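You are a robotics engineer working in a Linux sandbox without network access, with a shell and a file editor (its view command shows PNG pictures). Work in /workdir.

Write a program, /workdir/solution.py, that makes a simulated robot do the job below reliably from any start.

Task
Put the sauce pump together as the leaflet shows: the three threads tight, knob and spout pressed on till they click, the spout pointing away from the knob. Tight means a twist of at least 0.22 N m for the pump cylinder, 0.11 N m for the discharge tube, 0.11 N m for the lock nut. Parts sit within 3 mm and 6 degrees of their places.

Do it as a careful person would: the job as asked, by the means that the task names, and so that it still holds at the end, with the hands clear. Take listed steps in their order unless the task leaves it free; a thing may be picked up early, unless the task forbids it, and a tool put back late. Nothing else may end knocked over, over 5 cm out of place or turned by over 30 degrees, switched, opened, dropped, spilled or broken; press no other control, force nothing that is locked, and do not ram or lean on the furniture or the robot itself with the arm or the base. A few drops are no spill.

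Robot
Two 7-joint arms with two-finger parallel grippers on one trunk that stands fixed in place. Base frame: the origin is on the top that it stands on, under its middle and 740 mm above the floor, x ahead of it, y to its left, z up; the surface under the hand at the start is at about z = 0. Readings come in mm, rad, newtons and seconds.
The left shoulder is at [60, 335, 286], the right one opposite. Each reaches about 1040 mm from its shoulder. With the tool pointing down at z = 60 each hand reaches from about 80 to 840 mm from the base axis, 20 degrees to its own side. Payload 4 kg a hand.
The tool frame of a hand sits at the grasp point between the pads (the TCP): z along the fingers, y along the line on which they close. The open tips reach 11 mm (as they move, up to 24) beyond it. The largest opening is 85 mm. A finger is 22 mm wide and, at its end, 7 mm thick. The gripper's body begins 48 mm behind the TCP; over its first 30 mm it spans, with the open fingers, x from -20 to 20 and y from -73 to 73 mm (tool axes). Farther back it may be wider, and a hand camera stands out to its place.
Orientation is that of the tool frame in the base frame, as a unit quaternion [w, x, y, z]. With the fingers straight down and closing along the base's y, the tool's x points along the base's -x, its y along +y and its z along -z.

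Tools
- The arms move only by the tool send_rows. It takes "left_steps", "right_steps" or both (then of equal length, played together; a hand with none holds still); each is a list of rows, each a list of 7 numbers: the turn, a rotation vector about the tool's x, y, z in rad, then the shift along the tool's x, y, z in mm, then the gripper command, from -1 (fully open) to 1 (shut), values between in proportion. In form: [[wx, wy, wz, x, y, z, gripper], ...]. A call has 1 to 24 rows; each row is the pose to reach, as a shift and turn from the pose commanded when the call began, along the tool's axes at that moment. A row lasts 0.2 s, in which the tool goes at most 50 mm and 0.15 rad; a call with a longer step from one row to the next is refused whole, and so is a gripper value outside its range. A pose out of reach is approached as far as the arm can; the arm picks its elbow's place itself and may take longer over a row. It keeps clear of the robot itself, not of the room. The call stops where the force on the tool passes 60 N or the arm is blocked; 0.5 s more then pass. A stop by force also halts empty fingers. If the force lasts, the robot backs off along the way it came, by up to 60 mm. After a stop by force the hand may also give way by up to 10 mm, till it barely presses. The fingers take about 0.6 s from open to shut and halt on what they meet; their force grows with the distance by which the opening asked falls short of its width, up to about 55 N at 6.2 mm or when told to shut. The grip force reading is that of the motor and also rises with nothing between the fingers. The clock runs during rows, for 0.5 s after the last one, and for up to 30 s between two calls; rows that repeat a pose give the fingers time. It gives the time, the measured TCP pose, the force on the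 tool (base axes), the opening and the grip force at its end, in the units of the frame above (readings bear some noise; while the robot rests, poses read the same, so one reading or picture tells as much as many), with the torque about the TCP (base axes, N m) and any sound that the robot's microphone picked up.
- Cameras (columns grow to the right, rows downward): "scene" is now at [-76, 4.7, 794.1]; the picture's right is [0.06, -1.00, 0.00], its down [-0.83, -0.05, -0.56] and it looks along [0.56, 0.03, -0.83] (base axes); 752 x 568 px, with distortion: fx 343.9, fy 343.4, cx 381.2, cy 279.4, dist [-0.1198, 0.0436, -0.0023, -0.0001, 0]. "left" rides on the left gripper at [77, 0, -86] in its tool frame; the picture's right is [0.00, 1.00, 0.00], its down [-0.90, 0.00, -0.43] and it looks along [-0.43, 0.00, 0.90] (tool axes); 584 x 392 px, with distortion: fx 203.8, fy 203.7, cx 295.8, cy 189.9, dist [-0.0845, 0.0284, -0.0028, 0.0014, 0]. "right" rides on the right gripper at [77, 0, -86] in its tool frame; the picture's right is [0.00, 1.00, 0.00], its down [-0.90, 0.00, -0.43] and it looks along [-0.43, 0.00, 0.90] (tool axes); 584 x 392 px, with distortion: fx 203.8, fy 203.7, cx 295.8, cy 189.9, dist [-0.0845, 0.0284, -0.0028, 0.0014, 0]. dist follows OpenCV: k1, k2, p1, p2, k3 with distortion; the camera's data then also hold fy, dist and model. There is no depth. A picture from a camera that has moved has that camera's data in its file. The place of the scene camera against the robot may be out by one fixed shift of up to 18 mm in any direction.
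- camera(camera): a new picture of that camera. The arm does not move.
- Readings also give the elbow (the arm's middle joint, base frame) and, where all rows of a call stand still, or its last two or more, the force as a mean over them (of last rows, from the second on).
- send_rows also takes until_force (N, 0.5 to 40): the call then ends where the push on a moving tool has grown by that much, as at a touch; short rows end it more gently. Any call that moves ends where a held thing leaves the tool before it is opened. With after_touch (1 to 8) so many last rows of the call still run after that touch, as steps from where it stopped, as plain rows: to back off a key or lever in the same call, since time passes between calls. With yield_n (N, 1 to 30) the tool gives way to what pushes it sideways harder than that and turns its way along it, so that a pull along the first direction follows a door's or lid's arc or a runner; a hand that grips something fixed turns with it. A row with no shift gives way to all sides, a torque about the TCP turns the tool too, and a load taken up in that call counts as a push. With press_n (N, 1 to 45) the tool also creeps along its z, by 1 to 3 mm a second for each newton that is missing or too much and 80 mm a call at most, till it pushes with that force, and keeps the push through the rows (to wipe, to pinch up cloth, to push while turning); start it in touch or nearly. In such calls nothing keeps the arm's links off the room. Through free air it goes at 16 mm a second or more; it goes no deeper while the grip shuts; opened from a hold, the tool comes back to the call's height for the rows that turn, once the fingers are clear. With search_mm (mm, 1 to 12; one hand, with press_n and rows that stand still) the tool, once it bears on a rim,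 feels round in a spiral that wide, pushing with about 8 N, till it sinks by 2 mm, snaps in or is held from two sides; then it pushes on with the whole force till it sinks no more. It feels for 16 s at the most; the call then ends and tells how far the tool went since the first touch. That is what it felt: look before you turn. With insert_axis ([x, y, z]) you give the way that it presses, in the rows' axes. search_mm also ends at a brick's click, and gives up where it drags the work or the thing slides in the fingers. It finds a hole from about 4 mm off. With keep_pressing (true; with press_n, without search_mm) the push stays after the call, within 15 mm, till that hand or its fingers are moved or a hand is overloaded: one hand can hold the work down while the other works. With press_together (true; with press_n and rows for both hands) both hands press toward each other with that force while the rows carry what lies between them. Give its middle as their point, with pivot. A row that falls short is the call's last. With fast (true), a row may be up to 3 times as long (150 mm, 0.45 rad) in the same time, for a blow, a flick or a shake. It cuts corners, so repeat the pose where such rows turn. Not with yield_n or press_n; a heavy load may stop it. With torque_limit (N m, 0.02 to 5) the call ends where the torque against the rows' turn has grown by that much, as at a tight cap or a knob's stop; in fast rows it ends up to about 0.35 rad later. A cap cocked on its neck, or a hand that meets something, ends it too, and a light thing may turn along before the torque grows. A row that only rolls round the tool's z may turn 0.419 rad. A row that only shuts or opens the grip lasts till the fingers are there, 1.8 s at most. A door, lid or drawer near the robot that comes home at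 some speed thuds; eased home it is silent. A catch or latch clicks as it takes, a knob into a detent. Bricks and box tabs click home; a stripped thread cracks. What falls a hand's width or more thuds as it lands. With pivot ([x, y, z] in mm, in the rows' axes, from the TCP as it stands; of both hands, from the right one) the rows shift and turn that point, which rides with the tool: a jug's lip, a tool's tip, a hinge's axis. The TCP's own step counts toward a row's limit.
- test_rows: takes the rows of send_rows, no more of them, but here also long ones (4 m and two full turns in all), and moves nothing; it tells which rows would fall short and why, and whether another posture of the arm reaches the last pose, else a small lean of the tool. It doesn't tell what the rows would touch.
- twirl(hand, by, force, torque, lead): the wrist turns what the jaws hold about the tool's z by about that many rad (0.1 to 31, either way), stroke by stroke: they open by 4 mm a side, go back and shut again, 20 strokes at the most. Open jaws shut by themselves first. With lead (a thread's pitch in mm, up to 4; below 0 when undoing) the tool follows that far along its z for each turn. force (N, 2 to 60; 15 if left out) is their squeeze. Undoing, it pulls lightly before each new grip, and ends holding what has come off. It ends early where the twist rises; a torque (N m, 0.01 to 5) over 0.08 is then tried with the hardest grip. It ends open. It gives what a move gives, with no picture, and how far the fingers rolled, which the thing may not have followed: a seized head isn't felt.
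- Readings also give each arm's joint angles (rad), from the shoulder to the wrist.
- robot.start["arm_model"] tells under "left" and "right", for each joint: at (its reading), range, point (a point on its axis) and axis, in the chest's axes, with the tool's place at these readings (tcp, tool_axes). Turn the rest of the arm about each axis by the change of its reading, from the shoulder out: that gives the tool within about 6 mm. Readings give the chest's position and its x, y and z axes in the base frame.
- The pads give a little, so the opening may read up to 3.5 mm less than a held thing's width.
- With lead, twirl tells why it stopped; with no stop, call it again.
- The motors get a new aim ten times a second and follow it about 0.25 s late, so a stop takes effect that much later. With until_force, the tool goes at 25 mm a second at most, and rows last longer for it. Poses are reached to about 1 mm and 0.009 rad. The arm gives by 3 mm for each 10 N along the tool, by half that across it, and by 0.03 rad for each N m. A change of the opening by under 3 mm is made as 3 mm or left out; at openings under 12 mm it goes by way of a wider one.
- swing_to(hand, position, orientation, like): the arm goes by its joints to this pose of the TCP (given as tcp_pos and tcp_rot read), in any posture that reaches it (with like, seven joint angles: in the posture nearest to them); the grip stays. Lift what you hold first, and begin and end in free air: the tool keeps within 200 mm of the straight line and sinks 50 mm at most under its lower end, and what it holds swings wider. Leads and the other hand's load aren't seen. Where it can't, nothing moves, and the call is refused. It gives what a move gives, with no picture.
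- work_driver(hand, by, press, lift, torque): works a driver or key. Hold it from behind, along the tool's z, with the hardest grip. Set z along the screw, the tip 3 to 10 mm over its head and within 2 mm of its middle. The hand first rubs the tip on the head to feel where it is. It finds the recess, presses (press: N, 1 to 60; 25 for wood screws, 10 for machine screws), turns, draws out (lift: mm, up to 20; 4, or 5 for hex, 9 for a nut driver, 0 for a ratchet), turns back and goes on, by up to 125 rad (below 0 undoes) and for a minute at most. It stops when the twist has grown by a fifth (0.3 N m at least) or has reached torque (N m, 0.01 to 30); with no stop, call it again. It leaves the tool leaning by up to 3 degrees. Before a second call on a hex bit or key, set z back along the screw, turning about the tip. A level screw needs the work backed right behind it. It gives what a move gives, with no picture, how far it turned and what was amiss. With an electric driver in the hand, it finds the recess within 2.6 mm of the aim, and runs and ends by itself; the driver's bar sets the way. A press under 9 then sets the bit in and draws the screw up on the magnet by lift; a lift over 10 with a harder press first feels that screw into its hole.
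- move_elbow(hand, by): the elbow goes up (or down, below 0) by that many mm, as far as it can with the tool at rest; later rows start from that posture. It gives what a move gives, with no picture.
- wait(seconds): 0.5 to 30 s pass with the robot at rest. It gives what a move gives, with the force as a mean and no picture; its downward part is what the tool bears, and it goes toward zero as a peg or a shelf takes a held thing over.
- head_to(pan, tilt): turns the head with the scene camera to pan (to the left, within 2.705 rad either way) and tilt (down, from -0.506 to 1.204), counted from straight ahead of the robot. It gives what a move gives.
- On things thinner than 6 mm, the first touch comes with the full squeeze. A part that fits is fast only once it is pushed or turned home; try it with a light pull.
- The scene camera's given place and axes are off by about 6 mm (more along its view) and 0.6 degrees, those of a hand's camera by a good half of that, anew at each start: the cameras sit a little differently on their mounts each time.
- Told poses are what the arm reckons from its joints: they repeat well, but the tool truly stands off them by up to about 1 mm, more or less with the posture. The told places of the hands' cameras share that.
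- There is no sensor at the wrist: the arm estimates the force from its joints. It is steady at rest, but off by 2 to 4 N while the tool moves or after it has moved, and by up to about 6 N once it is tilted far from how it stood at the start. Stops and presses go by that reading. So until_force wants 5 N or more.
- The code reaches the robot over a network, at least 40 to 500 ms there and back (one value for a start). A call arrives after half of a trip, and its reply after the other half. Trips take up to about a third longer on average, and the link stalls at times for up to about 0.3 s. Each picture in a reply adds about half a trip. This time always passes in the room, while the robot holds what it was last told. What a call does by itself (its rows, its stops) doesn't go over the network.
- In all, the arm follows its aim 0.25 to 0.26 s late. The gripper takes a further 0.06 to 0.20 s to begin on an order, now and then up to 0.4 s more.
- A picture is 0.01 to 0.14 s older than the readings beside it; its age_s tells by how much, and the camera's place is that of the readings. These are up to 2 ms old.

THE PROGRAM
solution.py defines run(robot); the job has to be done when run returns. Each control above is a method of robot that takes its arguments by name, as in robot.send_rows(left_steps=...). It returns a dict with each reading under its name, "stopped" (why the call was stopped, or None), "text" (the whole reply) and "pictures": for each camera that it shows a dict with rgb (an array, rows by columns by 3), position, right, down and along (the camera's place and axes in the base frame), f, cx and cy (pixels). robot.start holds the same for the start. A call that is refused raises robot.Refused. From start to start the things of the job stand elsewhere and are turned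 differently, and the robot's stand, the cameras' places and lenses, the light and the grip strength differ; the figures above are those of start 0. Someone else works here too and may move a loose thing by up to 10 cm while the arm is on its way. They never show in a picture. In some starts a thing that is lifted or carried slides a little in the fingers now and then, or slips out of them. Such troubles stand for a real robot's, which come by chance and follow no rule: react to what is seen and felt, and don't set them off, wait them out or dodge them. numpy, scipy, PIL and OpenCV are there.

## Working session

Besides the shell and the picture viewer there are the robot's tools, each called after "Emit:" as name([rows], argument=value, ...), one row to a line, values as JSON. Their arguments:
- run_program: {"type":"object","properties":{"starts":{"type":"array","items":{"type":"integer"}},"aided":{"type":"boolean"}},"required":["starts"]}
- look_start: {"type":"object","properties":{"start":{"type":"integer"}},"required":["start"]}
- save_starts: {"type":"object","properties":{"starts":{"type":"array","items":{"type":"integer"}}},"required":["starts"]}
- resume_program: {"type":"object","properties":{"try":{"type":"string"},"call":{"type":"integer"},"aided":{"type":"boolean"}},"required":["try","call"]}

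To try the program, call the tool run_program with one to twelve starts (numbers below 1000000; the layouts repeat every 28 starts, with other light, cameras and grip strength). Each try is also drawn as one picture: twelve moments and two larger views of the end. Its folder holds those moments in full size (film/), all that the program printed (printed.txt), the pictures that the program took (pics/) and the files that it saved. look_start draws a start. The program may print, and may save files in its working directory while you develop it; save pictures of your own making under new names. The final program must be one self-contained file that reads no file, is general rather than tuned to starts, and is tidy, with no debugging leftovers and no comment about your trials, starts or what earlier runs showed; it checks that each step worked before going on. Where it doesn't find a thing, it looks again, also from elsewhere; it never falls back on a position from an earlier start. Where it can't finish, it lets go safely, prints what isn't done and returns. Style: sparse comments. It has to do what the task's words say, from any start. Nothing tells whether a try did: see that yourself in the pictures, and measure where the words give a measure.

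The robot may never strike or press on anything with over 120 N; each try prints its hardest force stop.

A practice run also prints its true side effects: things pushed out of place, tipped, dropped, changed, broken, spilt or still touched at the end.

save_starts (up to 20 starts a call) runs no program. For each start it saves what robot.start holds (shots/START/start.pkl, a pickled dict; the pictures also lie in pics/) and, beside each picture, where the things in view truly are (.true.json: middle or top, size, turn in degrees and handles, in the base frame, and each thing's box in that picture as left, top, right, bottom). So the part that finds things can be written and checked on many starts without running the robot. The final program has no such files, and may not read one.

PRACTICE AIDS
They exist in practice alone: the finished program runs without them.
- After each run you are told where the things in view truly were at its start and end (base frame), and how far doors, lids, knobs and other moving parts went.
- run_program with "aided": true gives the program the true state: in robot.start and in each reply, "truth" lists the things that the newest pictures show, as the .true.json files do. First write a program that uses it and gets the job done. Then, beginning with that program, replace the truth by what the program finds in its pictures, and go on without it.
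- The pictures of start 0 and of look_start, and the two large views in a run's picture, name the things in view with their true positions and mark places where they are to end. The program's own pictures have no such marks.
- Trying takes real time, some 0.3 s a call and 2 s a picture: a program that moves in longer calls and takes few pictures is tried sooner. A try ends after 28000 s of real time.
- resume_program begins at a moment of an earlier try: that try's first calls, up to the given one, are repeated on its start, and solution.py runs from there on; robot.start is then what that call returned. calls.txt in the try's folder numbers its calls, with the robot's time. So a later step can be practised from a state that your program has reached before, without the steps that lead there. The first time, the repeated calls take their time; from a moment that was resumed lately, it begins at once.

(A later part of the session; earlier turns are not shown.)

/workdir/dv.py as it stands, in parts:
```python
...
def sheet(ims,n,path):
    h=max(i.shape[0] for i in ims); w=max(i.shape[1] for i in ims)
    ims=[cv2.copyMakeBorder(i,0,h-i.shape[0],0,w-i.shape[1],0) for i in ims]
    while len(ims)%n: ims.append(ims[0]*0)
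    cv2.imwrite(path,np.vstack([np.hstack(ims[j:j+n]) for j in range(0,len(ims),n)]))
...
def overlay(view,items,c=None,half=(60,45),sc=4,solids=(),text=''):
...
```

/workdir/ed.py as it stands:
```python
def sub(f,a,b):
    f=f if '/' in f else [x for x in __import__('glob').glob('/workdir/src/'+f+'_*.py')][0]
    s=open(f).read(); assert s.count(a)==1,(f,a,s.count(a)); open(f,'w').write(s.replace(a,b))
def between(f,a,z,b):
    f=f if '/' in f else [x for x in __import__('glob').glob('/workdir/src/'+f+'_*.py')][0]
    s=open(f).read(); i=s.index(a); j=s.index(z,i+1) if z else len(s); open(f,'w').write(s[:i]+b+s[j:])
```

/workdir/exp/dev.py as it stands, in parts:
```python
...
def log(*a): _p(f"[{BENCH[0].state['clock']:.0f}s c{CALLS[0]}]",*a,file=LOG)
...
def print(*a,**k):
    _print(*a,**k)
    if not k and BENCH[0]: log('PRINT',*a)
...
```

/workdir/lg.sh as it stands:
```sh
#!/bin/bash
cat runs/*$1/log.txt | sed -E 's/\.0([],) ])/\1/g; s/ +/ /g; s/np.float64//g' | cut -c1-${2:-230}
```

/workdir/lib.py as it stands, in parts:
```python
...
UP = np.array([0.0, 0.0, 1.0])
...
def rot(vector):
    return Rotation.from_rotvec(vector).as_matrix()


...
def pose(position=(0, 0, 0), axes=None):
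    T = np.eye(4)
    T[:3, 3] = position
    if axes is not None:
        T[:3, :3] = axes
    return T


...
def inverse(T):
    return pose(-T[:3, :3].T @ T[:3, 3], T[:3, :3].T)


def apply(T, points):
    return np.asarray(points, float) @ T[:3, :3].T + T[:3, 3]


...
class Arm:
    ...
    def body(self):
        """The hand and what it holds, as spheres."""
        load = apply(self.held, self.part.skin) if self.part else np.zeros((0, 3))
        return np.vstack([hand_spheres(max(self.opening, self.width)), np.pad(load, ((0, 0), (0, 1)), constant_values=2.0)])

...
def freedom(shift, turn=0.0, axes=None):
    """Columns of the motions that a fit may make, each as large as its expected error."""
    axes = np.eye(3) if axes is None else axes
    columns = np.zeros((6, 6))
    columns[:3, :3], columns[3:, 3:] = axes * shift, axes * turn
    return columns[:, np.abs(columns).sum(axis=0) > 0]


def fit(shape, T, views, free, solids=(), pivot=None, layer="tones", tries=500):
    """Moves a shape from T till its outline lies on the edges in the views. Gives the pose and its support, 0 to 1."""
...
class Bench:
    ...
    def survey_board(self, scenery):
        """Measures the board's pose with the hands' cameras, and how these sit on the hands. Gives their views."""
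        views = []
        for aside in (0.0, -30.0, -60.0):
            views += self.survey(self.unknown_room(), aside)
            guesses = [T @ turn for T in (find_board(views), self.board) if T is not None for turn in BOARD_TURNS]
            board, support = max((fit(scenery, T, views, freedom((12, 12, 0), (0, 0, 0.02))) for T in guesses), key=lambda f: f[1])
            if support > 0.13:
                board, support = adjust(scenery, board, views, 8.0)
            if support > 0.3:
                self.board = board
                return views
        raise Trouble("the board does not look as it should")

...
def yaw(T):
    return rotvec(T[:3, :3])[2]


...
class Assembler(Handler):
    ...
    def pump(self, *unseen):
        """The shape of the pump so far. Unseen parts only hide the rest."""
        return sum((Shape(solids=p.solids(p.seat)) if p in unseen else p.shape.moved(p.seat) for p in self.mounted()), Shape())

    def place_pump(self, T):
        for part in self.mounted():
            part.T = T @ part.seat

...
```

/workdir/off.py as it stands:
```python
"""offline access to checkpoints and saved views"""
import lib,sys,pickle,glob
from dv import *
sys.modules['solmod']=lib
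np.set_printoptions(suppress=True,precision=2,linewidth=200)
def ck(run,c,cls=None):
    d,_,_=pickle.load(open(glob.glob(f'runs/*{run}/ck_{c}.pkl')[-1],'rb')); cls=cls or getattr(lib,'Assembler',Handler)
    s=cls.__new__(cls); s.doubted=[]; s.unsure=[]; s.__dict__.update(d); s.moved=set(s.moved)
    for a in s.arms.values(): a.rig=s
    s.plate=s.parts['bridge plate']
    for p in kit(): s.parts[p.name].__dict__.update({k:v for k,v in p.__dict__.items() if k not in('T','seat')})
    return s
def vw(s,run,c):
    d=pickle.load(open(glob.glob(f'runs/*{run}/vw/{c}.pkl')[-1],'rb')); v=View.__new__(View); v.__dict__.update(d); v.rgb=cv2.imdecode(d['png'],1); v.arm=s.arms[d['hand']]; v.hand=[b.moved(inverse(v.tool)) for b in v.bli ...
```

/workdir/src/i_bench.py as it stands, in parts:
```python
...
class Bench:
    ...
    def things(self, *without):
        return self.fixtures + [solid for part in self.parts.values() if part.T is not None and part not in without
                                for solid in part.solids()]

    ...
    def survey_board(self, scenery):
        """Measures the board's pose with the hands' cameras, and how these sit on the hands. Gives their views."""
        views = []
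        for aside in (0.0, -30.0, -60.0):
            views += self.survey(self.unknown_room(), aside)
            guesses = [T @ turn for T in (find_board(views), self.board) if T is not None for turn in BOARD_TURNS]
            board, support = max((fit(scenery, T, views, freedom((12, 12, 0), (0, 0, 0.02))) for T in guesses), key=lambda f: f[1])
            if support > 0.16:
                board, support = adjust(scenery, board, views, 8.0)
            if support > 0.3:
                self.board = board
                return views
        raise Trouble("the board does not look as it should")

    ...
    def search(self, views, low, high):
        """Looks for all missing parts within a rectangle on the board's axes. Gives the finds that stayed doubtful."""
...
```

```bash
cd /workdir && cat src/g_parts.py
```

```text
BOARD_TOP, BODY_TOP = 12.0, 26.0
BOARD_MIDDLE, BOARD_HALF = np.array([0.0, -45.0]), np.array([290.0, 140.0])
BIG_PORT, SMALL_PORT = -24.0, 38.0
SPINS = np.arange(16) * np.pi / 8
PEGS = [(250, -50, 3, 21), (125, -50, 5.2, 21), (210, 30, 5.2, 27), (150, 35, 9.2, 23), (-200, -120, 3, 21),
        (-195, -50, 4.6, 25), (0, -105, 6.5, 15), (-60, -105, 7.5, 15), (-240, 35, 20, 22), (-130, -105, 16, 25),
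        (60, -105, 4, 25), (-258.3, -120, 4, 25), (-258.3, -55, 4, 25), (165, -135, 18, 20), (245, -135, 18, 20)]


def ring(bore, radius, height):
    return lathe((bore, 0), (radius, 0), (radius, height), (bore, height))


BOARD = block((*BOARD_MIDDLE, BOARD_TOP / 2), (*BOARD_HALF, BOARD_TOP / 2), 12)
BODY = (block((0, 0, 18.8), (56.1, 27.1, 6.8))
        + lathe((15.3, BODY_TOP), (15.3, 38), (9.5, 38)).moved(pose((BIG_PORT, 0, 0)))
        + lathe((10.3, BODY_TOP), (10.3, 38), (8, 38)).moved(pose((SMALL_PORT, 0, 0))))
LEAFLET = (block((0, 0, 148.5), (210, 1.5, 148.5), 15).moved(pose((0, -95, 1), rot(-0.47 * EX)))
           + block((0, 0, 1), (210, 96, 1), 15))


def grasp(centre, width, depth, pitch=0.0, side=1, azimuth=0.0):
    """The tool in a part's frame: leaning by pitch from the part's top, the tips `depth` past the centre."""
    z = -np.cos(pitch) * UP - np.sin(pitch) * heading(azimuth)
    y = side * heading(azimuth + np.pi / 2)
    return pose(centre + z * (depth - finger_reach(width)), np.column_stack([np.cross(y, z), y, z]))


class Part:
    """A part of the pump. Its frame stands on the middle of its lower end, as it is mounted.

    grips: height, radius and tip depths of each place that the fingers can take; the first one serves to mount it.
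    tilts: the angles of its axis at which it can rest. leans: those of the hand when it is mounted.
    usual: how well it matches a picture of itself. marked: which of its solids bear the colour.
    """

    pace = 0.5

    def __init__(self, name, shape, colour, grips, tilts=(0,), leans=(0,), home=None, squeeze=7.0, layer="tones",
                 usual=0.6, marked=slice(None)):
        self.name, self.shape, self.colour, self.grips = name, shape, colour, grips
        self.tilts, self.leans, self.home = np.radians(tilts), np.radians(leans), home and pose(home)
        self.squeeze, self.layer, self.usual, self.marked = squeeze, layer, usual, marked
        self.round, self.spins, self.T, self.seat = bool(grips), SPINS, None, None
        self.plain, self.sided = self.round and len(shape.solids) == 1 and not home, False
        self.skin = skin(shape.solids)
        self.middle = (self.skin.min(axis=0) + self.skin.max(axis=0)) / 2
        self.size = np.linalg.norm(self.skin - self.middle, axis=1).max()
        self.height = self.skin[:, 2].max()

    @cached_property
    def core(self):
        """Points just under its coloured surface."""
        sizes = [(s.T, s.half + s.margin) for s in self.shape.solids[self.marked]]
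        return thinned(skin([Solid(T, np.maximum(half - 3, 0.45 * half)) for T, half in sizes]), 24)

    @property
    def centre(self):
        return apply(self.T, self.middle)

    def solids(self, T=None):
        return [s.moved(self.T if T is None else T) for s in self.shape.solids]

    def grasps(self, mounting):
        """Each way to hold it: the tool's pose in its frame, the width held and a cost."""
        pitches = self.leans if mounting else np.radians(np.arange(0, 181, 15))
        asides = (0,) if self.size > 25 else (0, 6, -6) if mounting else (0, 6, -6, 8.5, -8.5)
        return [(grasp(z * UP, 2 * radius, depth, pitch, side) @ pose(aside * EX), 2 * radius,
                 0.5 * k + 0.4 * j + 2.5 * (depth < 1.5) + 2.0 * pitch * mounting + 0.25 * abs(aside))
                for k, (z, radius, depths) in enumerate(self.grips[:1] if mounting else self.grips)
                for j, depth in enumerate(depths) for pitch in pitches for side in (1, -1)
                for aside in (asides if pitch or not mounting or len(self.tilts) == 1 else (0,))]

    def rests(self):
        return [rot(EY * tilt) for tilt in self.tilts]

    def layings(self):
        """Ways to put it down, the best first: rests and headings. A squat part rights itself from a lean."""
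        if not self.round:
            return [(self.rests()[:2], SPINS[::2])]
        lean = 0.6 * np.arctan2(self.skin[self.skin[:, 2] < 1, 0].max(), self.middle[2])
        lying = [rest for rest in self.rests() if abs(rest[2, 2]) < 0.4]
        return ([(self.rests()[:1], [0.0])] + [([rot(EY * min(lean, 0.7))], SPINS[::2])] * int(lean > 0.45)
                + [([rest], SPINS[::2]) for rest in lying[:1]])

    def end_over_end(self, T):
        return T @ pose(UP * self.height, rot(EX * np.pi))

    def same_poses(self, T):
        """The pose, and the opposite one if nothing is known to tell the ends apart."""
        return [T, self.end_over_end(T)] if self.plain and not self.sided and abs(T[2, 2]) < 0.9 else [T]


class Ball(Part):
    def __init__(self, name, radius, colour):
        super().__init__(name, ball(radius), colour, [(radius, radius, (4.0, 2.0))], leans=(0, 20, 40), squeeze=3.0)
        self.shape.solids = [Solid(pose(UP * radius), (0, 0), radius)]
        self.middle, self.size, self.height, self.plain = UP * radius, radius, 2 * radius, False
        self.skin = self.middle + radius * np.vstack([np.eye(3), -np.eye(3)])


class Seal(Part):
    """A soft ring. To be mounted it is pinched across, very lightly and best by its flats; the squeezes are tried in turn.
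    Where it leans on something, it is taken by its wall and laid flat."""

    pace, WALL = 0.25, 8.7

    def __init__(self):
        super().__init__("seal", ring(16.8, 22.5, 5), "red", [(2.5, 22.5, (9, 1.3))], (0, 40), home=(-130, -105, 20), squeeze=3.0)
        self.home, self.spins = self.home @ roll(np.radians(15)), np.radians(np.arange(0, 360, 30))
        self.on_peg, self.off_peg = deque((1.6, 1.9, 1.3, 2.2, 1.0)), deque(np.arange(0.1, 2.3, 0.35))

    def grasps(self, mounting):
        last_resort = 6.0 if not mounting else 0.0 if abs(self.T[2, 2]) > 0.98 else np.inf
        pinches = [(grip, width, cost + last_resort) for grip, width, cost in super().grasps(True)]
        walls = [(grasp(np.array([0, 17.5 * side, 2.5]), self.WALL, depth, pitch), self.WALL, abs(pitch) + 0.3 * (4 - depth))
                 for side in (1, -1) for depth in (4, 1.3) for pitch in (0, 0.25, -0.25, 0.5, -0.5)]
        return pinches if mounting else walls + pinches


class Plate(Part):
    ASKEW = (0.0, 0.13, -0.13, 0.26, -0.26, 0.4, -0.4)

    def __init__(self):
        shape = block((0, 0, 2.5), (60, 28, 2.5))
        for u, radius in ((BIG_PORT, 10.3), (SMALL_PORT, 7.1)):
            shape += hole((u, 0, 5), radius)
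        super().__init__("bridge plate", shape, "black", [], home=(205, -135, 21), squeeze=12.0)

    def grasps(self, mounting):
        """To be mounted it is held square. Where it leans on something, it can be taken askew and laid flat."""
        if mounting:
            return [(grasp(np.array([u, 0, 2.5]), 56, depth, pitch, side), 56.0, 0.1 * abs(u - 20) + 0.2 * (7 - depth) + 2 * abs(pitch))
                    for u in (20, 30) for depth in (7, 1.3) for pitch in (0, 0.3, -0.3) for side in (1, -1)]
        widths = 56 * np.cos(self.ASKEW) + 5 * np.sin(np.abs(self.ASKEW))
        return [(pose((u, 0, 2.5), rot(-askew * EX)) @ grasp(np.zeros(3), width, depth + 28 * np.sin(abs(askew)), pitch, side),
                 width, 0.02 * abs(u) + 1.3 - depth + 6 * abs(askew) + 2 * abs(pitch))
                for askew, width in zip(self.ASKEW, widths) for u in (0, 20, -20, 40, -40) for depth in (1.3, 0.4)
                for pitch in (0, 0.2, -0.2) for side in (1, -1)]

    def layings(self):
        return [([rot(askew * EX) for askew in self.ASKEW], SPINS[::4])]


class Spout(Part):
    def __init__(self):
        shape = lathe((6.4, 0), (10.8, 0), (10.8, 15.3), (10.8, 20.2), (6.3, 24.3)) + pipe(
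            [(0, 0, 24.3), (0, 0, 34.5), (2.3, 0, 39.8), (7.5, 0, 42), (45, 0, 42.6), (51.6, 0, 39.7), (62, 0, 24.8)], 5.9)
        super().__init__("spout", shape, "red", [])

    def grasps(self, mounting):
        ways = [(grasp(10 * UP, 21.6, depth, pitch, side, azimuth) @ pose(aside * EX), 21.6,
                 1.5 * abs(pitch - 0.8) + 0.1 * (9 - depth) + 0.15 * abs(aside))
                for depth in (9, 6, 4) for pitch in np.radians((30, 40, 50, 60, 70, 80, 90))
                for azimuth in (np.pi / 2, -np.pi / 2) for side in (1, -1) for aside in (0, 5, -5)]
        if mounting:
            return ways
        return ways + [(pose((x, 0, 42.3), rot(EY * np.pi / 2)) @ grasp(np.zeros(3), 11.8, depth, pitch, side, azimuth + lean),
                        11.8, 0.5 + 0.03 * abs(x - 26) + 0.2 * (6 - depth) + abs(lean))
                       for x in (26, 18, 36) for depth in (6, 3, 1) for pitch in np.radians((65, 78, 90, 102, 115))
                       for side in (1, -1) for azimuth in (np.pi / 2, -np.pi / 2) for lean in (0, 0.25, -0.25)]

    def rests(self):
        return [rot(EX * np.radians(tilt)) for tilt in (102, -102, 80, -80)]


def thinned(items, count):
    return items[np.random.default_rng(0).permutation(len(items))[:count]]


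def skin(solids):
    """Points spread over the outside of the solids."""
    points = []
    for s in solids:
        spans = [np.linspace(-h, h, 2 + int(h / 6)) for h in s.half]
        if len(spans) == 2:
            angles = np.linspace(0, 2 * np.pi, 4 * (2 + int(s.half[0] / 10)), endpoint=False)
            local = [s.half[0] * heading(a) + z * UP for a in angles for z in spans[1]]
        else:
            local = lattice(*spans, 0)[:, :3]
        points.append(apply(s.T, local))
    return np.vstack(points)


def kit():
    """The parts in the leaflet's order."""
    cylinder = lathe((16.5, 0), (19.6, 0), (19.6, 2.4), (20.7, 2.4), (20.7, 15.4), (20.3, 15.4), (20.3, 84.6), (16.5, 84.6))
    tube = lathe((11.3, 0), (14.6, 0), (14.6, 17.5), (7.5, 24), (7.5, 74.5), (11.7, 74.5), (11.7, 90.5), (5.7, 90.5),
                 (5.7, 135), (3.7, 135))
    plunger = lathe((0, 0), (16.1, 0), (16.1, 14.5), (3.9, 14.5), (3.9, 167.3), (3.0, 168.5), (0, 168.5))
    bush = lathe((4.2, 0), (9.2, 0), (9.2, 5.2), (14, 5.2), (14, 15), (4.2, 15))
    knob = lathe((4.5, 0), (10.5, 0), (10.5, 12), (18.9, 15.2), (18.9, 24.3), (13.1, 31.2), (0, 31.2))
    collars = [Part(f"{which} collar", ring(4.4, 11.3, 10), "blue", [(5, 11.3, (4, 2))], (0, 90), (0, 15, 30),
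                    home=(-258.3, v, 17), squeeze=4.0) for which, v in (("first", -55), ("second", -120))]
    return [
        Part("body", BODY, "steel", [], usual=0.5, marked=slice(1)),
        Ball("white ball", 8.0, "white"),
        Ball("blue ball", 6.5, "blue"),
        Seal(),
        Part("cylinder", cylinder, "steel", [(68, 20.3, (10, 14)), (50, 20.3, (12, 8))], (0, 90, 180), squeeze=12.0),
        Part("discharge tube", tube, "steel", [(82.5, 11.7, (7.5, 5)), (60, 7.5, (8, 5)), (112, 5.7, (7, 4))], (0, 92.3, 84),
             squeeze=12.0, usual=0.42),
        Part("plunger", plunger, "white", [(150, 3.9, (10,)), (60, 3.9, (7, 4)), (90, 3.9, (6, 3)), (30, 3.9, (7, 4)),
                                           (7.2, 16.1, (6, 3))], (0, 94.5), usual=0.4, marked=slice(1)),
        Plate(),
        Part("lock nut", ring(6.9, 13.6, 12), "brass", [(6, 13.6, (3.5, 2))], (0, 45, 90), squeeze=12.0),
        Part("guide bush", bush, "white", [(10.1, 14, (4, 2, 1))], (0, 45, 90, 135, 180), (25, 32), squeeze=4.0),
        *collars,
        Part("spring", ring(7, 9, 50), "wire", [(36, 9, (7, 4)), (25, 9, (7, 4)), (14, 9, (7, 4))], (0, 90), squeeze=3.0,
             layer="grain", usual=0.38),
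        Part("washer", ring(4.6, 11.9, 5), "red", [(2.5, 11.9, (5, 1.3))], leans=(0, 15, 30), home=(60, -105, 21), squeeze=4.0),
        Part("knob", knob, "black", [(20, 18.9, (6, 4, 9)), (6, 10.5, (4,))], (0, 55, 70, 90, 180), usual=0.65),
        Spout()]
```

```bash
cd /workdir && python3 - <<'E'
from ed import *
sub('i','if support > 0.13:','if support > 0.16:')
E
for r in 141 143 144; do echo "== $r"; ./lg.sh 062_start$r 200 | sed -n '/checkpoint lock nut/,/checkpoint guide bush/p'; done
```

```text
== 141
[1319s c759] === checkpoint lock nut
[1319s c759] plan guide bush 2.8s right final w 28 pitch 25 tool tilt 25 -> 25 from [-182.2 -159.4 19.8] t 0.1
[1327s c762] examine guide bush 0.6s True [-183.1 -158.7 19.5] t 0 like 1.29 th [107]
[1337s c769] ! take the fingers missed the guide bush
[1337s c769] PRINT guide bush: the fingers missed the guide bush
[1350s c777] pump 1.4s sup 0.68 moved 0.5 [-0.9 1.8] -2.5 [108, 109, 110]
[1360s c784] search 2.8s 3 views; missing []
[1360s c784] plan guide bush 3.4s right final w 28 pitch 25 tool tilt 26 -> 25 from [-119.5 -150.2 20. ] t 1.1
[1384s c791] examine guide bush 1.2s True [-119.3 -149.2 19.5] t 0 like 0.90 th [111, 112]
[1393s c797] taken guide bush width 28.0/28 now 28 grip 18.2
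[1418s c804] pump 0.6s sup 0.57 moved 0.3 [-0.6 1.9] -2.3 [113, 114]
[1418s c804] held guide bush 0.66 d [-0.1 -0. 0.1] [ 0. 0.7 -0. ] end [ 3.62 0.02 30.37] th 115
[1418s c804] mouth off (tool) [-0.15 0.08 0.07] [116]
[1434s c813] probe guide bush sunk 90.0/88.5 end [-24.7 0.4 128.5] F [-2. -1. -1.] 
[1441s c820] probe guide bush sunk 3.3/2.5 end [-25.1 0.5 117.7] F [-2. -2. 1.] 
[1453s c826] pump 1.0s sup 0.55 moved 0.9 [-1.4 1.3] -2.4 [117, 118]
[1453s c826] inspect guide bush like 1.09 d [-0.1 0.4 -0. ] rot [0.2 0.1 0. ] [119, 120] True
[1453s c826] 
[1453s c826] === checkpoint guide bush
== 143
[1547s c930] === checkpoint lock nut
[1547s c930] plan guide bush 3.5s left final w 28 pitch 25 tool tilt 25 -> 25 from [ -40.8 -127.1 20. ] t 0.3
[1560s c935] examine guide bush 2.1s True [ -41.6 -125.6 19.5] t 0 like 0.72 th [105, 106]
[1568s c939] taken guide bush width 27.5/28 now 27.5 grip 17.7
[1568s c940] > send_rows {} heard: thud | stopped in row 16 (left hand): the held thing left the tool; 
[1573s c940] ! insert the guide bush slipped from the fingers
[1573s c940] PRINT guide bush: the guide bush slipped from the fingers
[1601s c952] search 2.6s 3 views; missing []
[1601s c952] plan guide bush 2.3s left final w 28 pitch 25 tool tilt 27 -> 25 from [-43.1 -59.2 21. ] t 7.6
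[1629s c960] examine guide bush 1.5s True [-43.6 -58.7 19.5] t 0 like 0.77 th [107, 108]
[1639s c966] ! take the fingers missed the guide bush
[1639s c966] PRINT guide bush: the fingers missed the guide bush
[1668s c977] pump 1.6s sup 0.62 moved 1 [-3.4 0.1] -8 [109, 110, 111]
[1677s c984] search 2.5s 3 views; missing []
[1677s c984] plan guide bush 3.0s right final w 28 pitch 25 tool tilt 23 -> 25 from [ -39.5 -115.4 21.1] t 11.3
[1687s c989] GONE [array([ 70., -140., 37.])] ['spring']
[1687s c989] search 1.6s 2 views; missing []
[1687s c989] examine guide bush 2.6s False [ -39.6 -114.1 19.5] t 0 like 0.84 th [112, 113]
[1687s c989] plan guide bush 3.5s right final w 28 pitch 25 tool tilt 25 -> 25 from [ -39.6 -114.1 19.5] t 0.0
[1700s c994] examine guide bush 1.0s True [ -39.8 -114.5 19.5] t 0 like 0.81 th [114, 115]
[1708s c998] taken guide bush width 28.0/28 now 27.5 grip 17.5
[1722s c1003] pump 0.5s sup 0.51 moved 1.2 [-2.7 1. ] -9.5 [116, 117]
[1722s c1003] held guide bush 0.62 d [ 0.15 -0.11 -0.01] [ 0. 0.3 -0. ] end [ 4.4 -0.17 30.85] th 118
[1722s c1003] mouth off (tool) [-0.54 1.56 0.26] [119]
[1738s c1012] probe guide bush sunk 91.1/88.5 end [-24.3 -1.1 127.4] F [-0. 1. 3.] 
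[1745s c1019] probe guide bush sunk -0.6/2.5 end [-25.2 -1.7 121.6] F [-1. 0. 2.] 
[1752s c1026] probe guide bush sunk 3.4/2.5 end [-26. -1.2 117.6] F [-1. -0. 1.] 
[1763s c1032] pump 3.3s sup 0.40 moved 0.4 [-3.1 0.9] -9.6 [120, 121]
[1763s c1032] inspect guide bush like 0.93 d [-1.1 -1.3 0.2] rot [ 0.5 -0.2 -0. ] [122, 123] True
[1763s c1032] 
[1763s c1032] === checkpoint guide bush
== 144
[1421s c772] === checkpoint lock nut
[1488s c800] search 10.3s 10 views; missing []
[1488s c800] plan guide bush 2.6s left to [-132. -18. 16.] t0 w 28 pitch 45 tool tilt 7 -> 45 from [-197.3 104.3 12.7] t 52.0
[1511s c805] examine guide bush 1.8s True [-195.9 102.5 12.4] t 48.7 like 0.83 th [101, 102]
[1521s c810] taken guide bush width 28.1/28 now 28.1 grip 21.8
[1527s c812] held guide bush 0.52 d [-1.1 -0.07 -2.42] [-0. 9. 0.1] end [ 6.93 -0.09 26.09] th 103
[1533s c816] plan guide bush 2.4s left final w 28 pitch 25 tool tilt 25 -> 25 from [-132. -18. 19.5] t 0.0
[1541s c821] examine guide bush 1.0s True [-130.6 -14.8 19.5] t 0 like 0.94 th [104, 105]
[1552s c827] taken guide bush width 27.4/28 now 27.4 grip 17.0
[1567s c832] pump 0.6s sup 0.58 moved 1.5 [ 0.5 -1.6] -9 [106, 107]
[1567s c832] held guide bush 0.61 d [-0.23 0.1 0.14] [ 0. 0.5 -0. ] end [ 4.4 0.11 31.13] th 108
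[1567s c832] mouth off (tool) [-0.28 -0.16 0.13] [109]
[1578s c839] probe guide bush sunk 0.9/88.5 end [-24.4 -0.3 217.7] F [-0. 0. 3.] 
[1593s c848] probe guide bush sunk 89.8/88.5 end [-24.3 1. 128.7] F [0. 1. 4.] 
[1600s c855] probe guide bush sunk -0.8/2.5 end [-24.6 2.6 121.8] F [ 1. -1. 4.] 
[1609s c862] probe guide bush sunk -0.9/2.5 end [-25.1 2.8 121.9] F [1. 1. 4.] 
[1616s c869] probe guide bush sunk -1.0/2.5 end [-24. 0.9 122. ] F [ 1. -0. 4.] 
[1624s c876] probe guide bush sunk -0.9/2.5 end [-25.7 2.2 121.9] F [ 0. -0. 4.] 
[1631s c883] probe guide bush sunk -0.7/2.5 end [-23.5 2.8 121.8] F [ 2. -0. 3.] 
[1639s c890] probe guide bush sunk -0.7/2.5 end [-25.6 4.1 121.7] F [ 0. -0. 4.] 
[1647s c897] probe guide bush sunk -0.7/2.5 end [-23.8 -0.5 121.8] F [-0. -0. 4.] 
[1651s c901] probe guide bush sunk -0.9/2.5 end [-25.7 2.5 121.9] F [0. 0. 5.] 
[1659s c908] probe guide bush sunk -0.9/2.5 end [-22.4 1.1 121.9] F [1. 0. 4.] 
[1666s c915] probe guide bush sunk -0.6/2.5 end [-23.6 4. 121.7] F [1. 1. 4.] 
[1673s c922] probe guide bush sunk -0.5/2.5 end [-24.4 0.3 121.5] F [0. 1. 4.] 
[1681s c929] probe guide bush sunk -0.5/2.5 end [-25.2 4.9 121.6] F [0. 1. 4.] 
[1689s c936] probe guide bush sunk -0.5/2.5 end [-23.1 -1. 121.6] F [0. 0. 4.] 
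[1702s c943] pump 3.4s sup 0.45 moved 1.3 [ 0.6 -2.8] -7.5 [110, 111]
[1702s c943] inspect guide bush like 0.94 d [-0.4 0.5 5.4] rot [ 0.1 -0.1 -0. ] [112, 113] True
[1702s c943] PRINT guide bush: the guide bush would not go down to its seat
[1713s c950] pump 1.5s sup 0.64 moved 0.8 [-0.1 -2.4] -8.6 [114, 115, 116]
[1723s c954] pump 3.4s sup 0.46 moved 1 [ 0.8 -3. ] -7.2 [117, 118]
[1723s c954] inspect guide bush like 0.85 d [-0.4 0.7 5.4] rot [ 0. 0.1 -0. ] [119, 120] True
[1744s c965] probe guide bush sunk -0.6/2.5 end [-25.4 4.3 121.6] F [1. 0. 3.] 
[1752s c972] probe guide bush sunk 0.2/2.5 end [-25.5 5.4 120.8] F [-0. -0. 4.] 
[1760s c979] probe guide bush sunk 0.0/2.5 end [-25.2 2.3 120.9] F [ 0. -1. 3.] 
[1767s c986] probe guide bush sunk 0.2/2.5 end [-26.6 3.7 120.8] F [-0. 0. 4.] 
[1771s c989] probe guide bush sunk 0.2/2.5 end [-24.3 3.6 120.8] F [-0. 0. 4.] 
[1779s c996] probe guide bush sunk 0.3/2.5 end [-25.4 5.5 120.7] F [1. 1. 3.] 
[1786s c1003] probe guide bush sunk 0.3/2.5 end [-25.7 1.2 120.7] F [0. 1. 4.] 
[1794s c1010] probe guide bush sunk 0.3/2.5 end [-26.5 4.5 120.7] F [-0. 1. 3.] 
[1802s c1017] probe guide bush sunk 0.2/2.5 end [-24.4 2.8 120.8] F [0. 1. 4.] 
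[1809s c1024] probe guide bush sunk 0.1/2.5 end [-23.9 4.7 120.9] F [-0. 1. 3.] 
[1817s c1031] probe guide bush sunk 0.3/2.5 end [-26.7 2.5 120.7] F [0. 0. 4.] 
[1825s c1038] probe guide bush sunk 0.3/2.5 end [-25.5 6.7 120.7] F [-0. 1. 3.] 
[1832s c1045] probe guide bush sunk 3.4/2.5 end [-26.2 0.5 117.5] F [ 1. -0. 3.] 
[1845s c1051] pump 3.1s sup 0.48 moved 0.3 [ 0.7 -2.7] -7.6 [121, 122]
[1845s c1051] inspect guide bush like 0.96 d [-0.3 0.7 0.9] rot [0.2 0.3 0. ] [123, 124] True
[1845s c1051] 
[1845s c1051] === checkpoint guide bush
```

```bash
cd /workdir && grep -h -B6 -A3 -i -E "60 N|force on|passed" runs/062_start142/log.txt | cut -c1-260 | head -40; for r in runs/062_*; do echo "$r $(grep -c 'probe guide' $r/log.txt) $(grep -h 'probe guide' $r/log.txt | sed -E 's/.*sunk ([-0-9.]+).*/\1/' | tr '\n' ' ')"; done
```

```text
[279s c107] pump 1.9s sup 0.43 moved 0.2 [-0.2  0.5] -0.5 [15, 16]
[279s c107] inspect blue ball like 0.70 d [0.4 0.2 9.8] rot [-0. -0.  0.] [17, 18] True
[279s c107] 
[279s c107] === checkpoint blue ball
[279s c107] plan seal 0.5s right final w 45.0 pitch 0 tool tilt 1 -> 0 from [-129.9 -105.    22.8] t 1.1
[305s c115] examine seal 0.4s True [-130.1 -104.7   22.5] t 0.0 like 1.22 th [19, 20]
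[311s c119]   > send_rows {} stops so far: 1, the hardest at 60 N | stopped in row 1 (right hand): the force on the tool passed its limit at 60 N (the readings are from after the stop); 
[312s c120] held seal 0.64 d [-0.07 -0.03 -0.02] [ 0.1 -1.   0. ] end [-0.41 -0.03 15.05] th 21
[312s c120] taken seal width 43.2/45.0 now 44.0 grip 1.9
[312s c121]   > send_rows {} stops so far: 1, the hardest at 60 N
[319s c122]   > send_rows {} stops so far: 1, the hardest at 60 N
[324s c123]   > send_rows {} stops so far: 1, the hardest at 60 N
[326s c125]   > send_rows {} stops so far: 1, the hardest at 60 N
[332s c126]   > send_rows {} stops so far: 1, the hardest at 60 N
[337s c127]   > send_rows {} stops so far: 1, the hardest at 60 N
[339s c128] pump 0.1s sup 0.50 moved 1.2 [ 0.8 -0.1] -0.3 [22, 23]
[339s c128] held seal 0.61 d [ 0.25 -0.02  6.96] [ 0.5 -7.1  0.1] end [-0.47 -0.08 21.99] th 24
[339s c128] held seal 0.62 d [0.02 0.   0.  ] [ 0.5 -0.3  0.1] end [-0.46 -0.09 21.99] th 25
[339s c128] mouth off (tool) [ 0.12 -0.16  0.  ] [26]
[339s c129]   > send_rows {} stops so far: 1, the hardest at 60 N
[342s c130]   > send_rows {'until_force': 7.0} stops so far: 1, the hardest at 60 N
[343s c131]   > send_rows {} stops so far: 1, the hardest at 60 N
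[344s c132]   > send_rows {} stops so far: 1, the hardest at 60 N
[345s c133]   > send_rows {} stops so far: 1, the hardest at 60 N
[346s c134]   > send_rows {} stops so far: 1, the hardest at 60 N
[347s c135]   > send_rows {'until_force': 5.5} stops so far: 1, the hardest at 60 N
[349s c135]    probe seal sunk 3.9/3.0 end [-24.   -0.2  34.1] F [ 0. -0.  0.] 
[349s c136]   > send_rows {} stops so far: 1, the hardest at 60 N
[350s c137]   > send_rows {} stops so far: 1, the hardest at 60 N
[351s c138]   > send_rows {} stops so far: 1, the hardest at 60 N
[355s c140]   > send_rows {} stops so far: 1, the hardest at 60 N
[358s c141] pump 0.4s sup 0.51 moved 0.6 [0.7 0.5] -0.8 [27, 28]
[358s c141] inspect seal like 1.14 d [ 0.2 -0.7 -1.5] rot [1.  0.4 0. ] [29, 30] True
[358s c141] 
[358s c141] === checkpoint seal
[358s c141] plan cylinder 1.4s right to [-144.   42.   12.] t0.0 w 40.6 pitch 75 tool tilt 14 -> 75 from [-138.   -11.8   33.4] t 89.3
[358s c142]   > send_rows {} stops so far: 1, the hardest at 60 N
[362s c143]   > send_rows {} stops so far: 1, the hardest at 60 N
[364s c145]   > send_rows {} stops so far: 1, the hardest at 60 N
[368s c146] examine cylinder 0.5s True [-136.2   -8.8   33.2] t 89.9 like 0.82 th [31, 32]
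runs/062_start140 2 90.6 3.4 
runs/062_start141 2 90.0 3.3 
runs/062_start142 3 90.3 0.5 3.7 
runs/062_start143 3 91.1 -0.6 3.4 
runs/062_start144 28 0.9 89.8 -0.8 -0.9 -1.0 -0.9 -0.7 -0.7 -0.7 -0.9 -0.9 -0.6 -0.5 -0.5 -0.5 -0.6 0.2 0.0 0.2 0.2 0.3 0.3 0.3 0.2 0.1 0.3 0.3 3.4 
runs/062_start145 0 
runs/062_start147 4 -0.1 90.7 -0.0 2.9 
runs/062_start149 2 90.4 3.5 
runs/062_start150 2 90.3 3.7 
runs/062_start158 2 90.0 3.7 
runs/062_start163 2 89.2 3.1 
runs/062_start167 2 90.2 2.6 
```

```bash
cd /workdir && export OMP_NUM_THREADS=1 OPENBLAS_NUM_THREADS=1 && ls runs/062_start144/vw | sort -n | awk -F. '$1>825 && $1<1055' | tr '\n' ' ' && cat > b3.py <<'E'
from off import *
s=ck('062_start144',772); run='062_start144'
ims=[]
for c in (849,943,950,957,1051):
    try: v=vw(s,run,c)
    except Exception as e: print(c,e); continue
    plate=s.plate
    T,sup=fit(s.pump(),s.body.T,[v],freedom((2,2,0),(0,0,.03)))
    seen, sp = fit(plate.shape, plate.T, [v], freedom((1, 1, 0), (0, 0, 0.015)), s.things(plate))
    print(c,sup,(inverse(s.board)@T)[:2,3],np.degrees(yaw(inverse(s.board)@T)),sp,apply(inverse(s.board)@seen,(-24,0,5)),apply(inverse(s.board)@plate.T,(-24,0,5)))
    ims.append(overlay(v,[(plate.shape,seen)],apply(s.body.T,(-10,0,121)),(130,90),3,text=str(c)))
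sheet(ims,2,'v/a.png')
E
python3 b3.py
```

```text
830.pkl 832.pkl 849.pkl 941.pkl 943.pkl 946.pkl 948.pkl 950.pkl 952.pkl 954.pkl 959.pkl 1049.pkl 1051.pkl 1054.pkl 849 0.40123986593212924 [ 0.63 -1.01] -7.9198550489664585 0.5244715263595566 [-24.99   4.59 121.  ] [-25.11   3.8  121.  ]
943 0.5591430686589297 [ 0.2  -1.86] -8.31942856994728 0.5093196323475315 [-24.22   2.92 121.  ] [-25.11   3.8  121.  ]
950 0.6705973002584247 [-0.51 -2.95] -8.106734900750421 0.6155684560916669 [-24.98   1.91 121.  ] [-25.11   3.8  121.  ]
957 list index out of range
1051 0.5444787831140484 [ 0.73 -1.9 ] -8.390395501769655 0.496292883347945 [-23.97   3.09 121.  ] [-25.11   3.8  121.  ]
```

View /workdir/v/a.png

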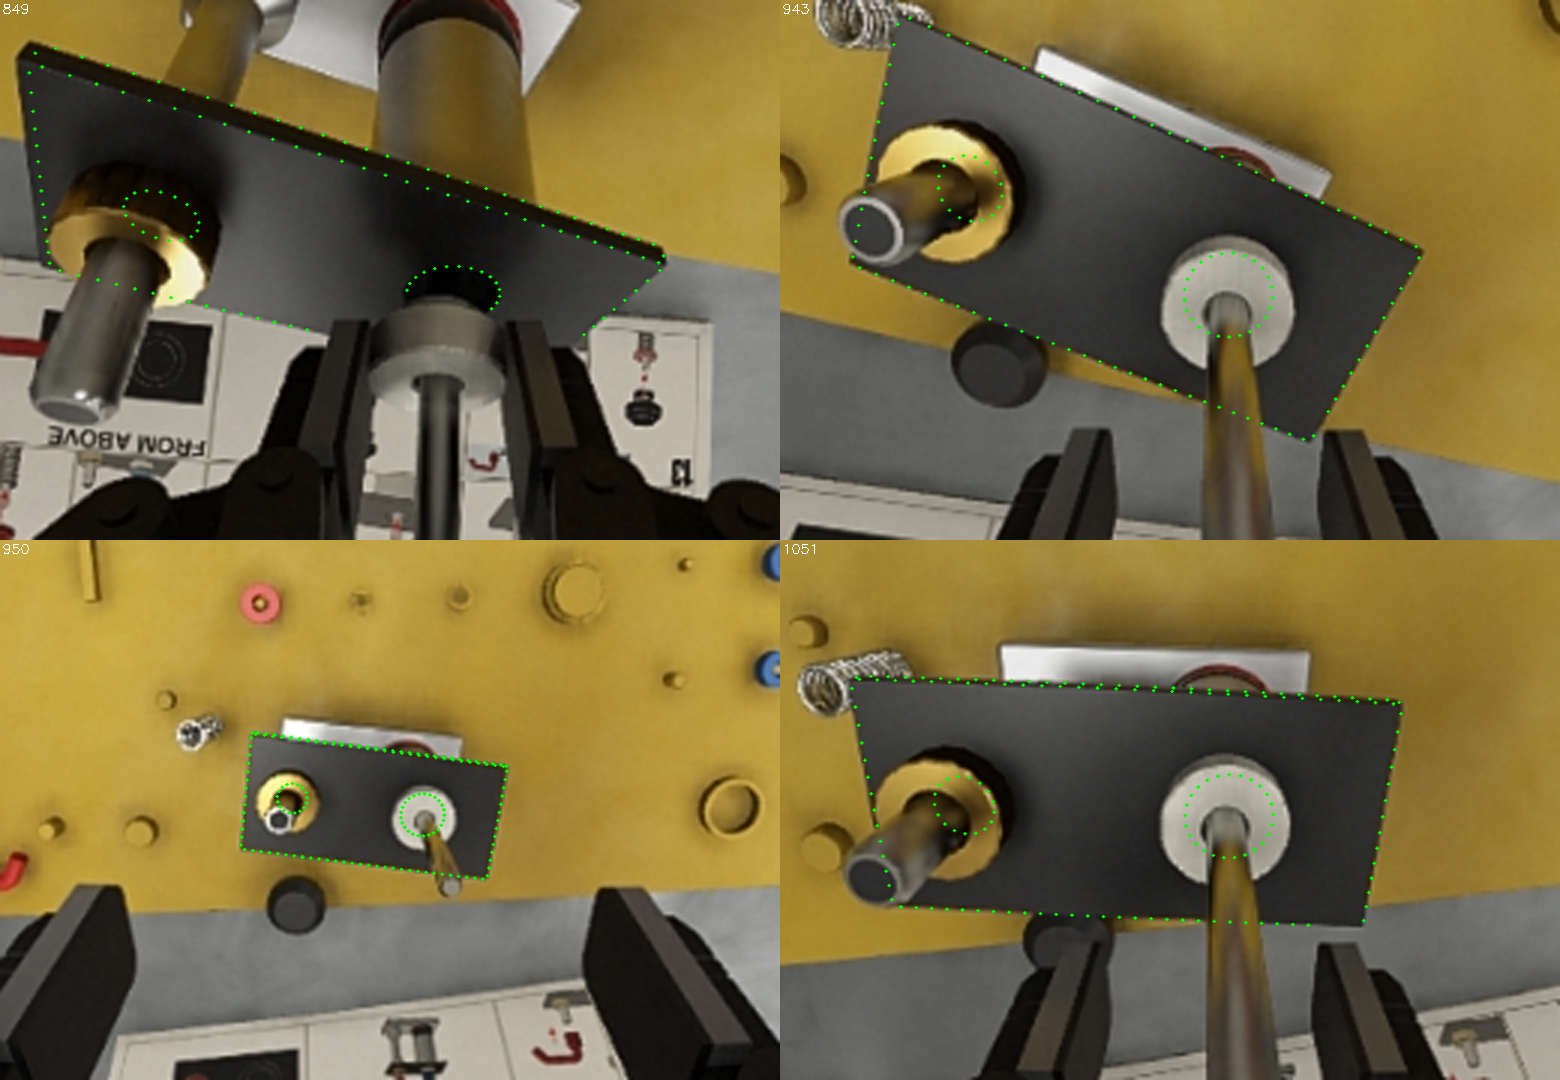

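```bash
cd /workdir && export OMP_NUM_THREADS=1 OPENBLAS_NUM_THREADS=1 && cat > b4.py <<'E'
from off import *
import re,os
ims=[]
for run in sorted(glob.glob('runs/062_*')+glob.glob('runs/059_*')+glob.glob('runs/058_*')):
    L=open(run+'/log.txt').read().splitlines(); run=run[5:]
    k0=[i for i,l in enumerate(L) if 'checkpoint lock nut' in l]
    if not k0: continue
    c0=int(re.search(r'c(\d+)\]',L[k0[0]])[1])
    P=[i for i,l in enumerate(L) if 'probe guide' in l]
    first=[i for i in P if '/2.5' not in L[i] and float(re.search(r'sunk (\S+)/',L[i])[1])>50]
    if not first: continue
    i=first[0]; c=int(re.search(r'c(\d+)\]',L[i])[1])
    pl=[l for l in L[:i] if '] pump ' in l][-1]; m=re.search(r'moved \S+ \[(.*?)\] (\S+)',pl)
    s=ck(run,c0); s.place_pump(s.board@pose((*map(float,m[1].split()),0),rot(UP*np.radians(float(m[2])))))
    try: v=vw(s,run,c+1)
    except Exception: print(run,'no view'); continue
    end=lambda l:np.array(re.search(r'end \[(.*?)\]',l)[1].split(),float)[:2]
    sec=[L[j] for j in P if j>i][:13]; ok=[l for l in sec if float(re.search(r'sunk (\S+)/',l)[1])>2]
    plate=s.plate; inb=lambda T:apply(inverse(s.body.T)@T,(-24,0,5))
    o=s.things(plate); out=[]
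    for sh,fr,T0,hid in ((plate.shape,freedom((1,1,0),(0,0,.015)),plate.T,o),(plate.shape,freedom((2.5,2.5,0),(0,0,.02)),plate.T,o),(plate.shape,freedom((2.5,2.5,1.),(0,0,.02)),plate.T,o)):
        T,sup=fit(sh,T0,[v],fr,hid); out.append('%s %.2f'%(inb(T).round(1),sup))
    print(run[-3:],'rod',end(L[i]),'prior',inb(plate.T)[:2].round(1),'|',' | '.join(out),'| in',end(ok[0]) if ok else None,len(sec))
    if run.endswith('144'): cv2.imwrite('v/a.png',overlay(v,[(plate.shape,T)],apply(s.body.T,(-10,0,121)),(150,100),3))
E
python3 b4.py | tr -s ' '
```

```text
120 rod [-24.1 0. ] prior [-24.8 0.6] | [-25.1 0.4 121. ] 0.72 | [-25.1 0.4 121. ] 0.72 | [-25.2 0.4 121. ] 0.72 | in [-25.4 -0.2] 1
136 rod [-25.1 -0.5] prior [-24.1 -1. ] | [-24.1 -0.8 121. ] 0.68 | [-24.1 -0.8 121. ] 0.68 | [-24.1 -0.7 121.2] 0.68 | in [-25.4 -0.6] 4
123 rod [-24.6 -0.8] prior [-24.5 -0.6] | [-24.4 0.2 121. ] 0.07 | [-25.5 1.1 121. ] 0.08 | [-25.6 1. 120.9] 0.08 | in [-24.3 0.8] 1
124 rod [-24. 0.5] prior [-24.9 0.8] | [-25.2 0.9 121. ] 0.56 | [-25.2 0.9 121. ] 0.56 | [-25.3 1. 121.1] 0.56 | in [-25.5 0.4] 1
126 rod [-24. -0.9] prior [-24.8 1.7] | [-23.7 1.6 121. ] 0.55 | [-23.5 1.6 121. ] 0.56 | [-24.1 1.8 121.7] 0.59 | in [-23.5 0.5] 1
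127 rod [-24.4 0.2] prior [-24.6 0.5] | [-25.1 2.1 121. ] 0.49 | [-25.6 2.2 121. ] 0.55 | [-25. 1.3 121.9] 0.64 | in [-24.8 1.9] 1
128 rod [-24. 0.3] prior [-24.7 2.2] | [-25.5 1.6 121. ] 0.72 | [-25.5 1.6 121. ] 0.72 | [-25.7 1.6 121.5] 0.75 | in [-25.3 1.4] 1
129 rod [-24.7 -0.1] prior [-24.9 -0.9] | [-24.4 -1.1 121. ] 0.50 | [-24.3 -1.1 121. ] 0.51 | [-24.4 -1.1 121.1] 0.50 | in [-25.1 -0.4] 3
131 rod [-23.5 0.3] prior [-24.7 -1. ] | [-23.8 -0.6 121. ] 0.62 | [-23.8 -0.6 121. ] 0.62 | [-24.3 -0.6 121.6] 0.67 | in [-23.9 -0.8] 1
132 rod [-24. 0.1] prior [-22.8 0.2] | [-23. 0.8 121. ] 0.56 | [-23.1 0.8 121. ] 0.56 | [-23.5 1. 121.5] 0.59 | in [-21.8 0.6] 2
133 rod [-24.7 0.2] prior [-22.9 -0.7] | [-24.2 -2.6 121. ] 0.54 | [-24.3 -2.7 121. ] 0.55 | [-24.3 -2.6 121.5] 0.56 | in None 13
140 rod [-23.8 -0.9] prior [-24.7 0.6] | [-24.3 0. 121. ] 0.71 | [-24.3 -0. 121. ] 0.71 | [-24.3 -0. 121.2] 0.71 | in [-23.9 0.3] 1
141 rod [-24.7 0.4] prior [-24.6 0.9] | [-24.8 0.7 121. ] 0.77 | [-24.8 0.7 121. ] 0.77 | [-24.7 0.7 121.2] 0.78 | in [-25.1 0.5] 1
142 rod [-24.4 0.3] prior [-24.5 -1.1] | [-24.6 -0.4 121. ] 0.60 | [-24.6 -0.3 121. ] 0.60 | [-25. -0.2 121.5] 0.62 | in [-23.6 -1.1] 2
143 rod [-24.3 -1.1] prior [-24.6 -0.9] | [-24.8 -1.2 121. ] 0.67 | [-24.9 -1.2 121. ] 0.67 | [-24.7 -1.2 121.5] 0.73 | in [-26. -1.2] 2
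144 rod [-24.3 1. ] prior [-24.7 1.2] | [-24.3 2.2 121. ] 0.50 | [-24.3 2.2 121. ] 0.50 | [-24.9 0.9 122.2] 0.66 | in None 13
147 rod [-22.6 0.7] prior [-24.7 -0.6] | [-24.4 0.1 121. ] 0.68 | [-24.4 0.1 121. ] 0.68 | [-24.5 0.1 121.1] 0.68 | in [-23.4 -0.4] 2
149 rod [-23.7 -0.2] prior [-24.5 1. ] | [-24.2 0.9 121. ] 0.66 | [-24.2 0.9 121. ] 0.66 | [-24. 0.9 120.8] 0.66 | in [-23.7 1.1] 1
150 rod [-24.6 0. ] prior [-24.4 1.4] | [-24.9 1.1 121. ] 0.67 | [-24.9 1. 121. ] 0.68 | [-25. 1. 121.4] 0.70 | in [-25. 1.2] 1
158 rod [-23.6 0.5] prior [-25. 0.7] | [-24.4 1. 121. ] 0.75 | [-24.4 1. 121. ] 0.75 | [-24.3 1. 121.2] 0.76 | in [-24. 0.8] 1
163 rod [-23.4 -1.3] prior [-24.6 -0.9] | [-25.5 -1. 121. ] 0.67 | [-25.5 -1. 121. ] 0.67 | [-25.3 -1.1 121.4] 0.71 | in [-25.1 -0.6] 1
167 rod [-25. -0.1] prior [-24.8 -0. ] | [-25.8 -0.4 121. ] 0.65 | [-25.9 -0.4 121. ] 0.65 | [-25.9 -0.4 120.8] 0.66 | in [-25.8 0.1] 1
```

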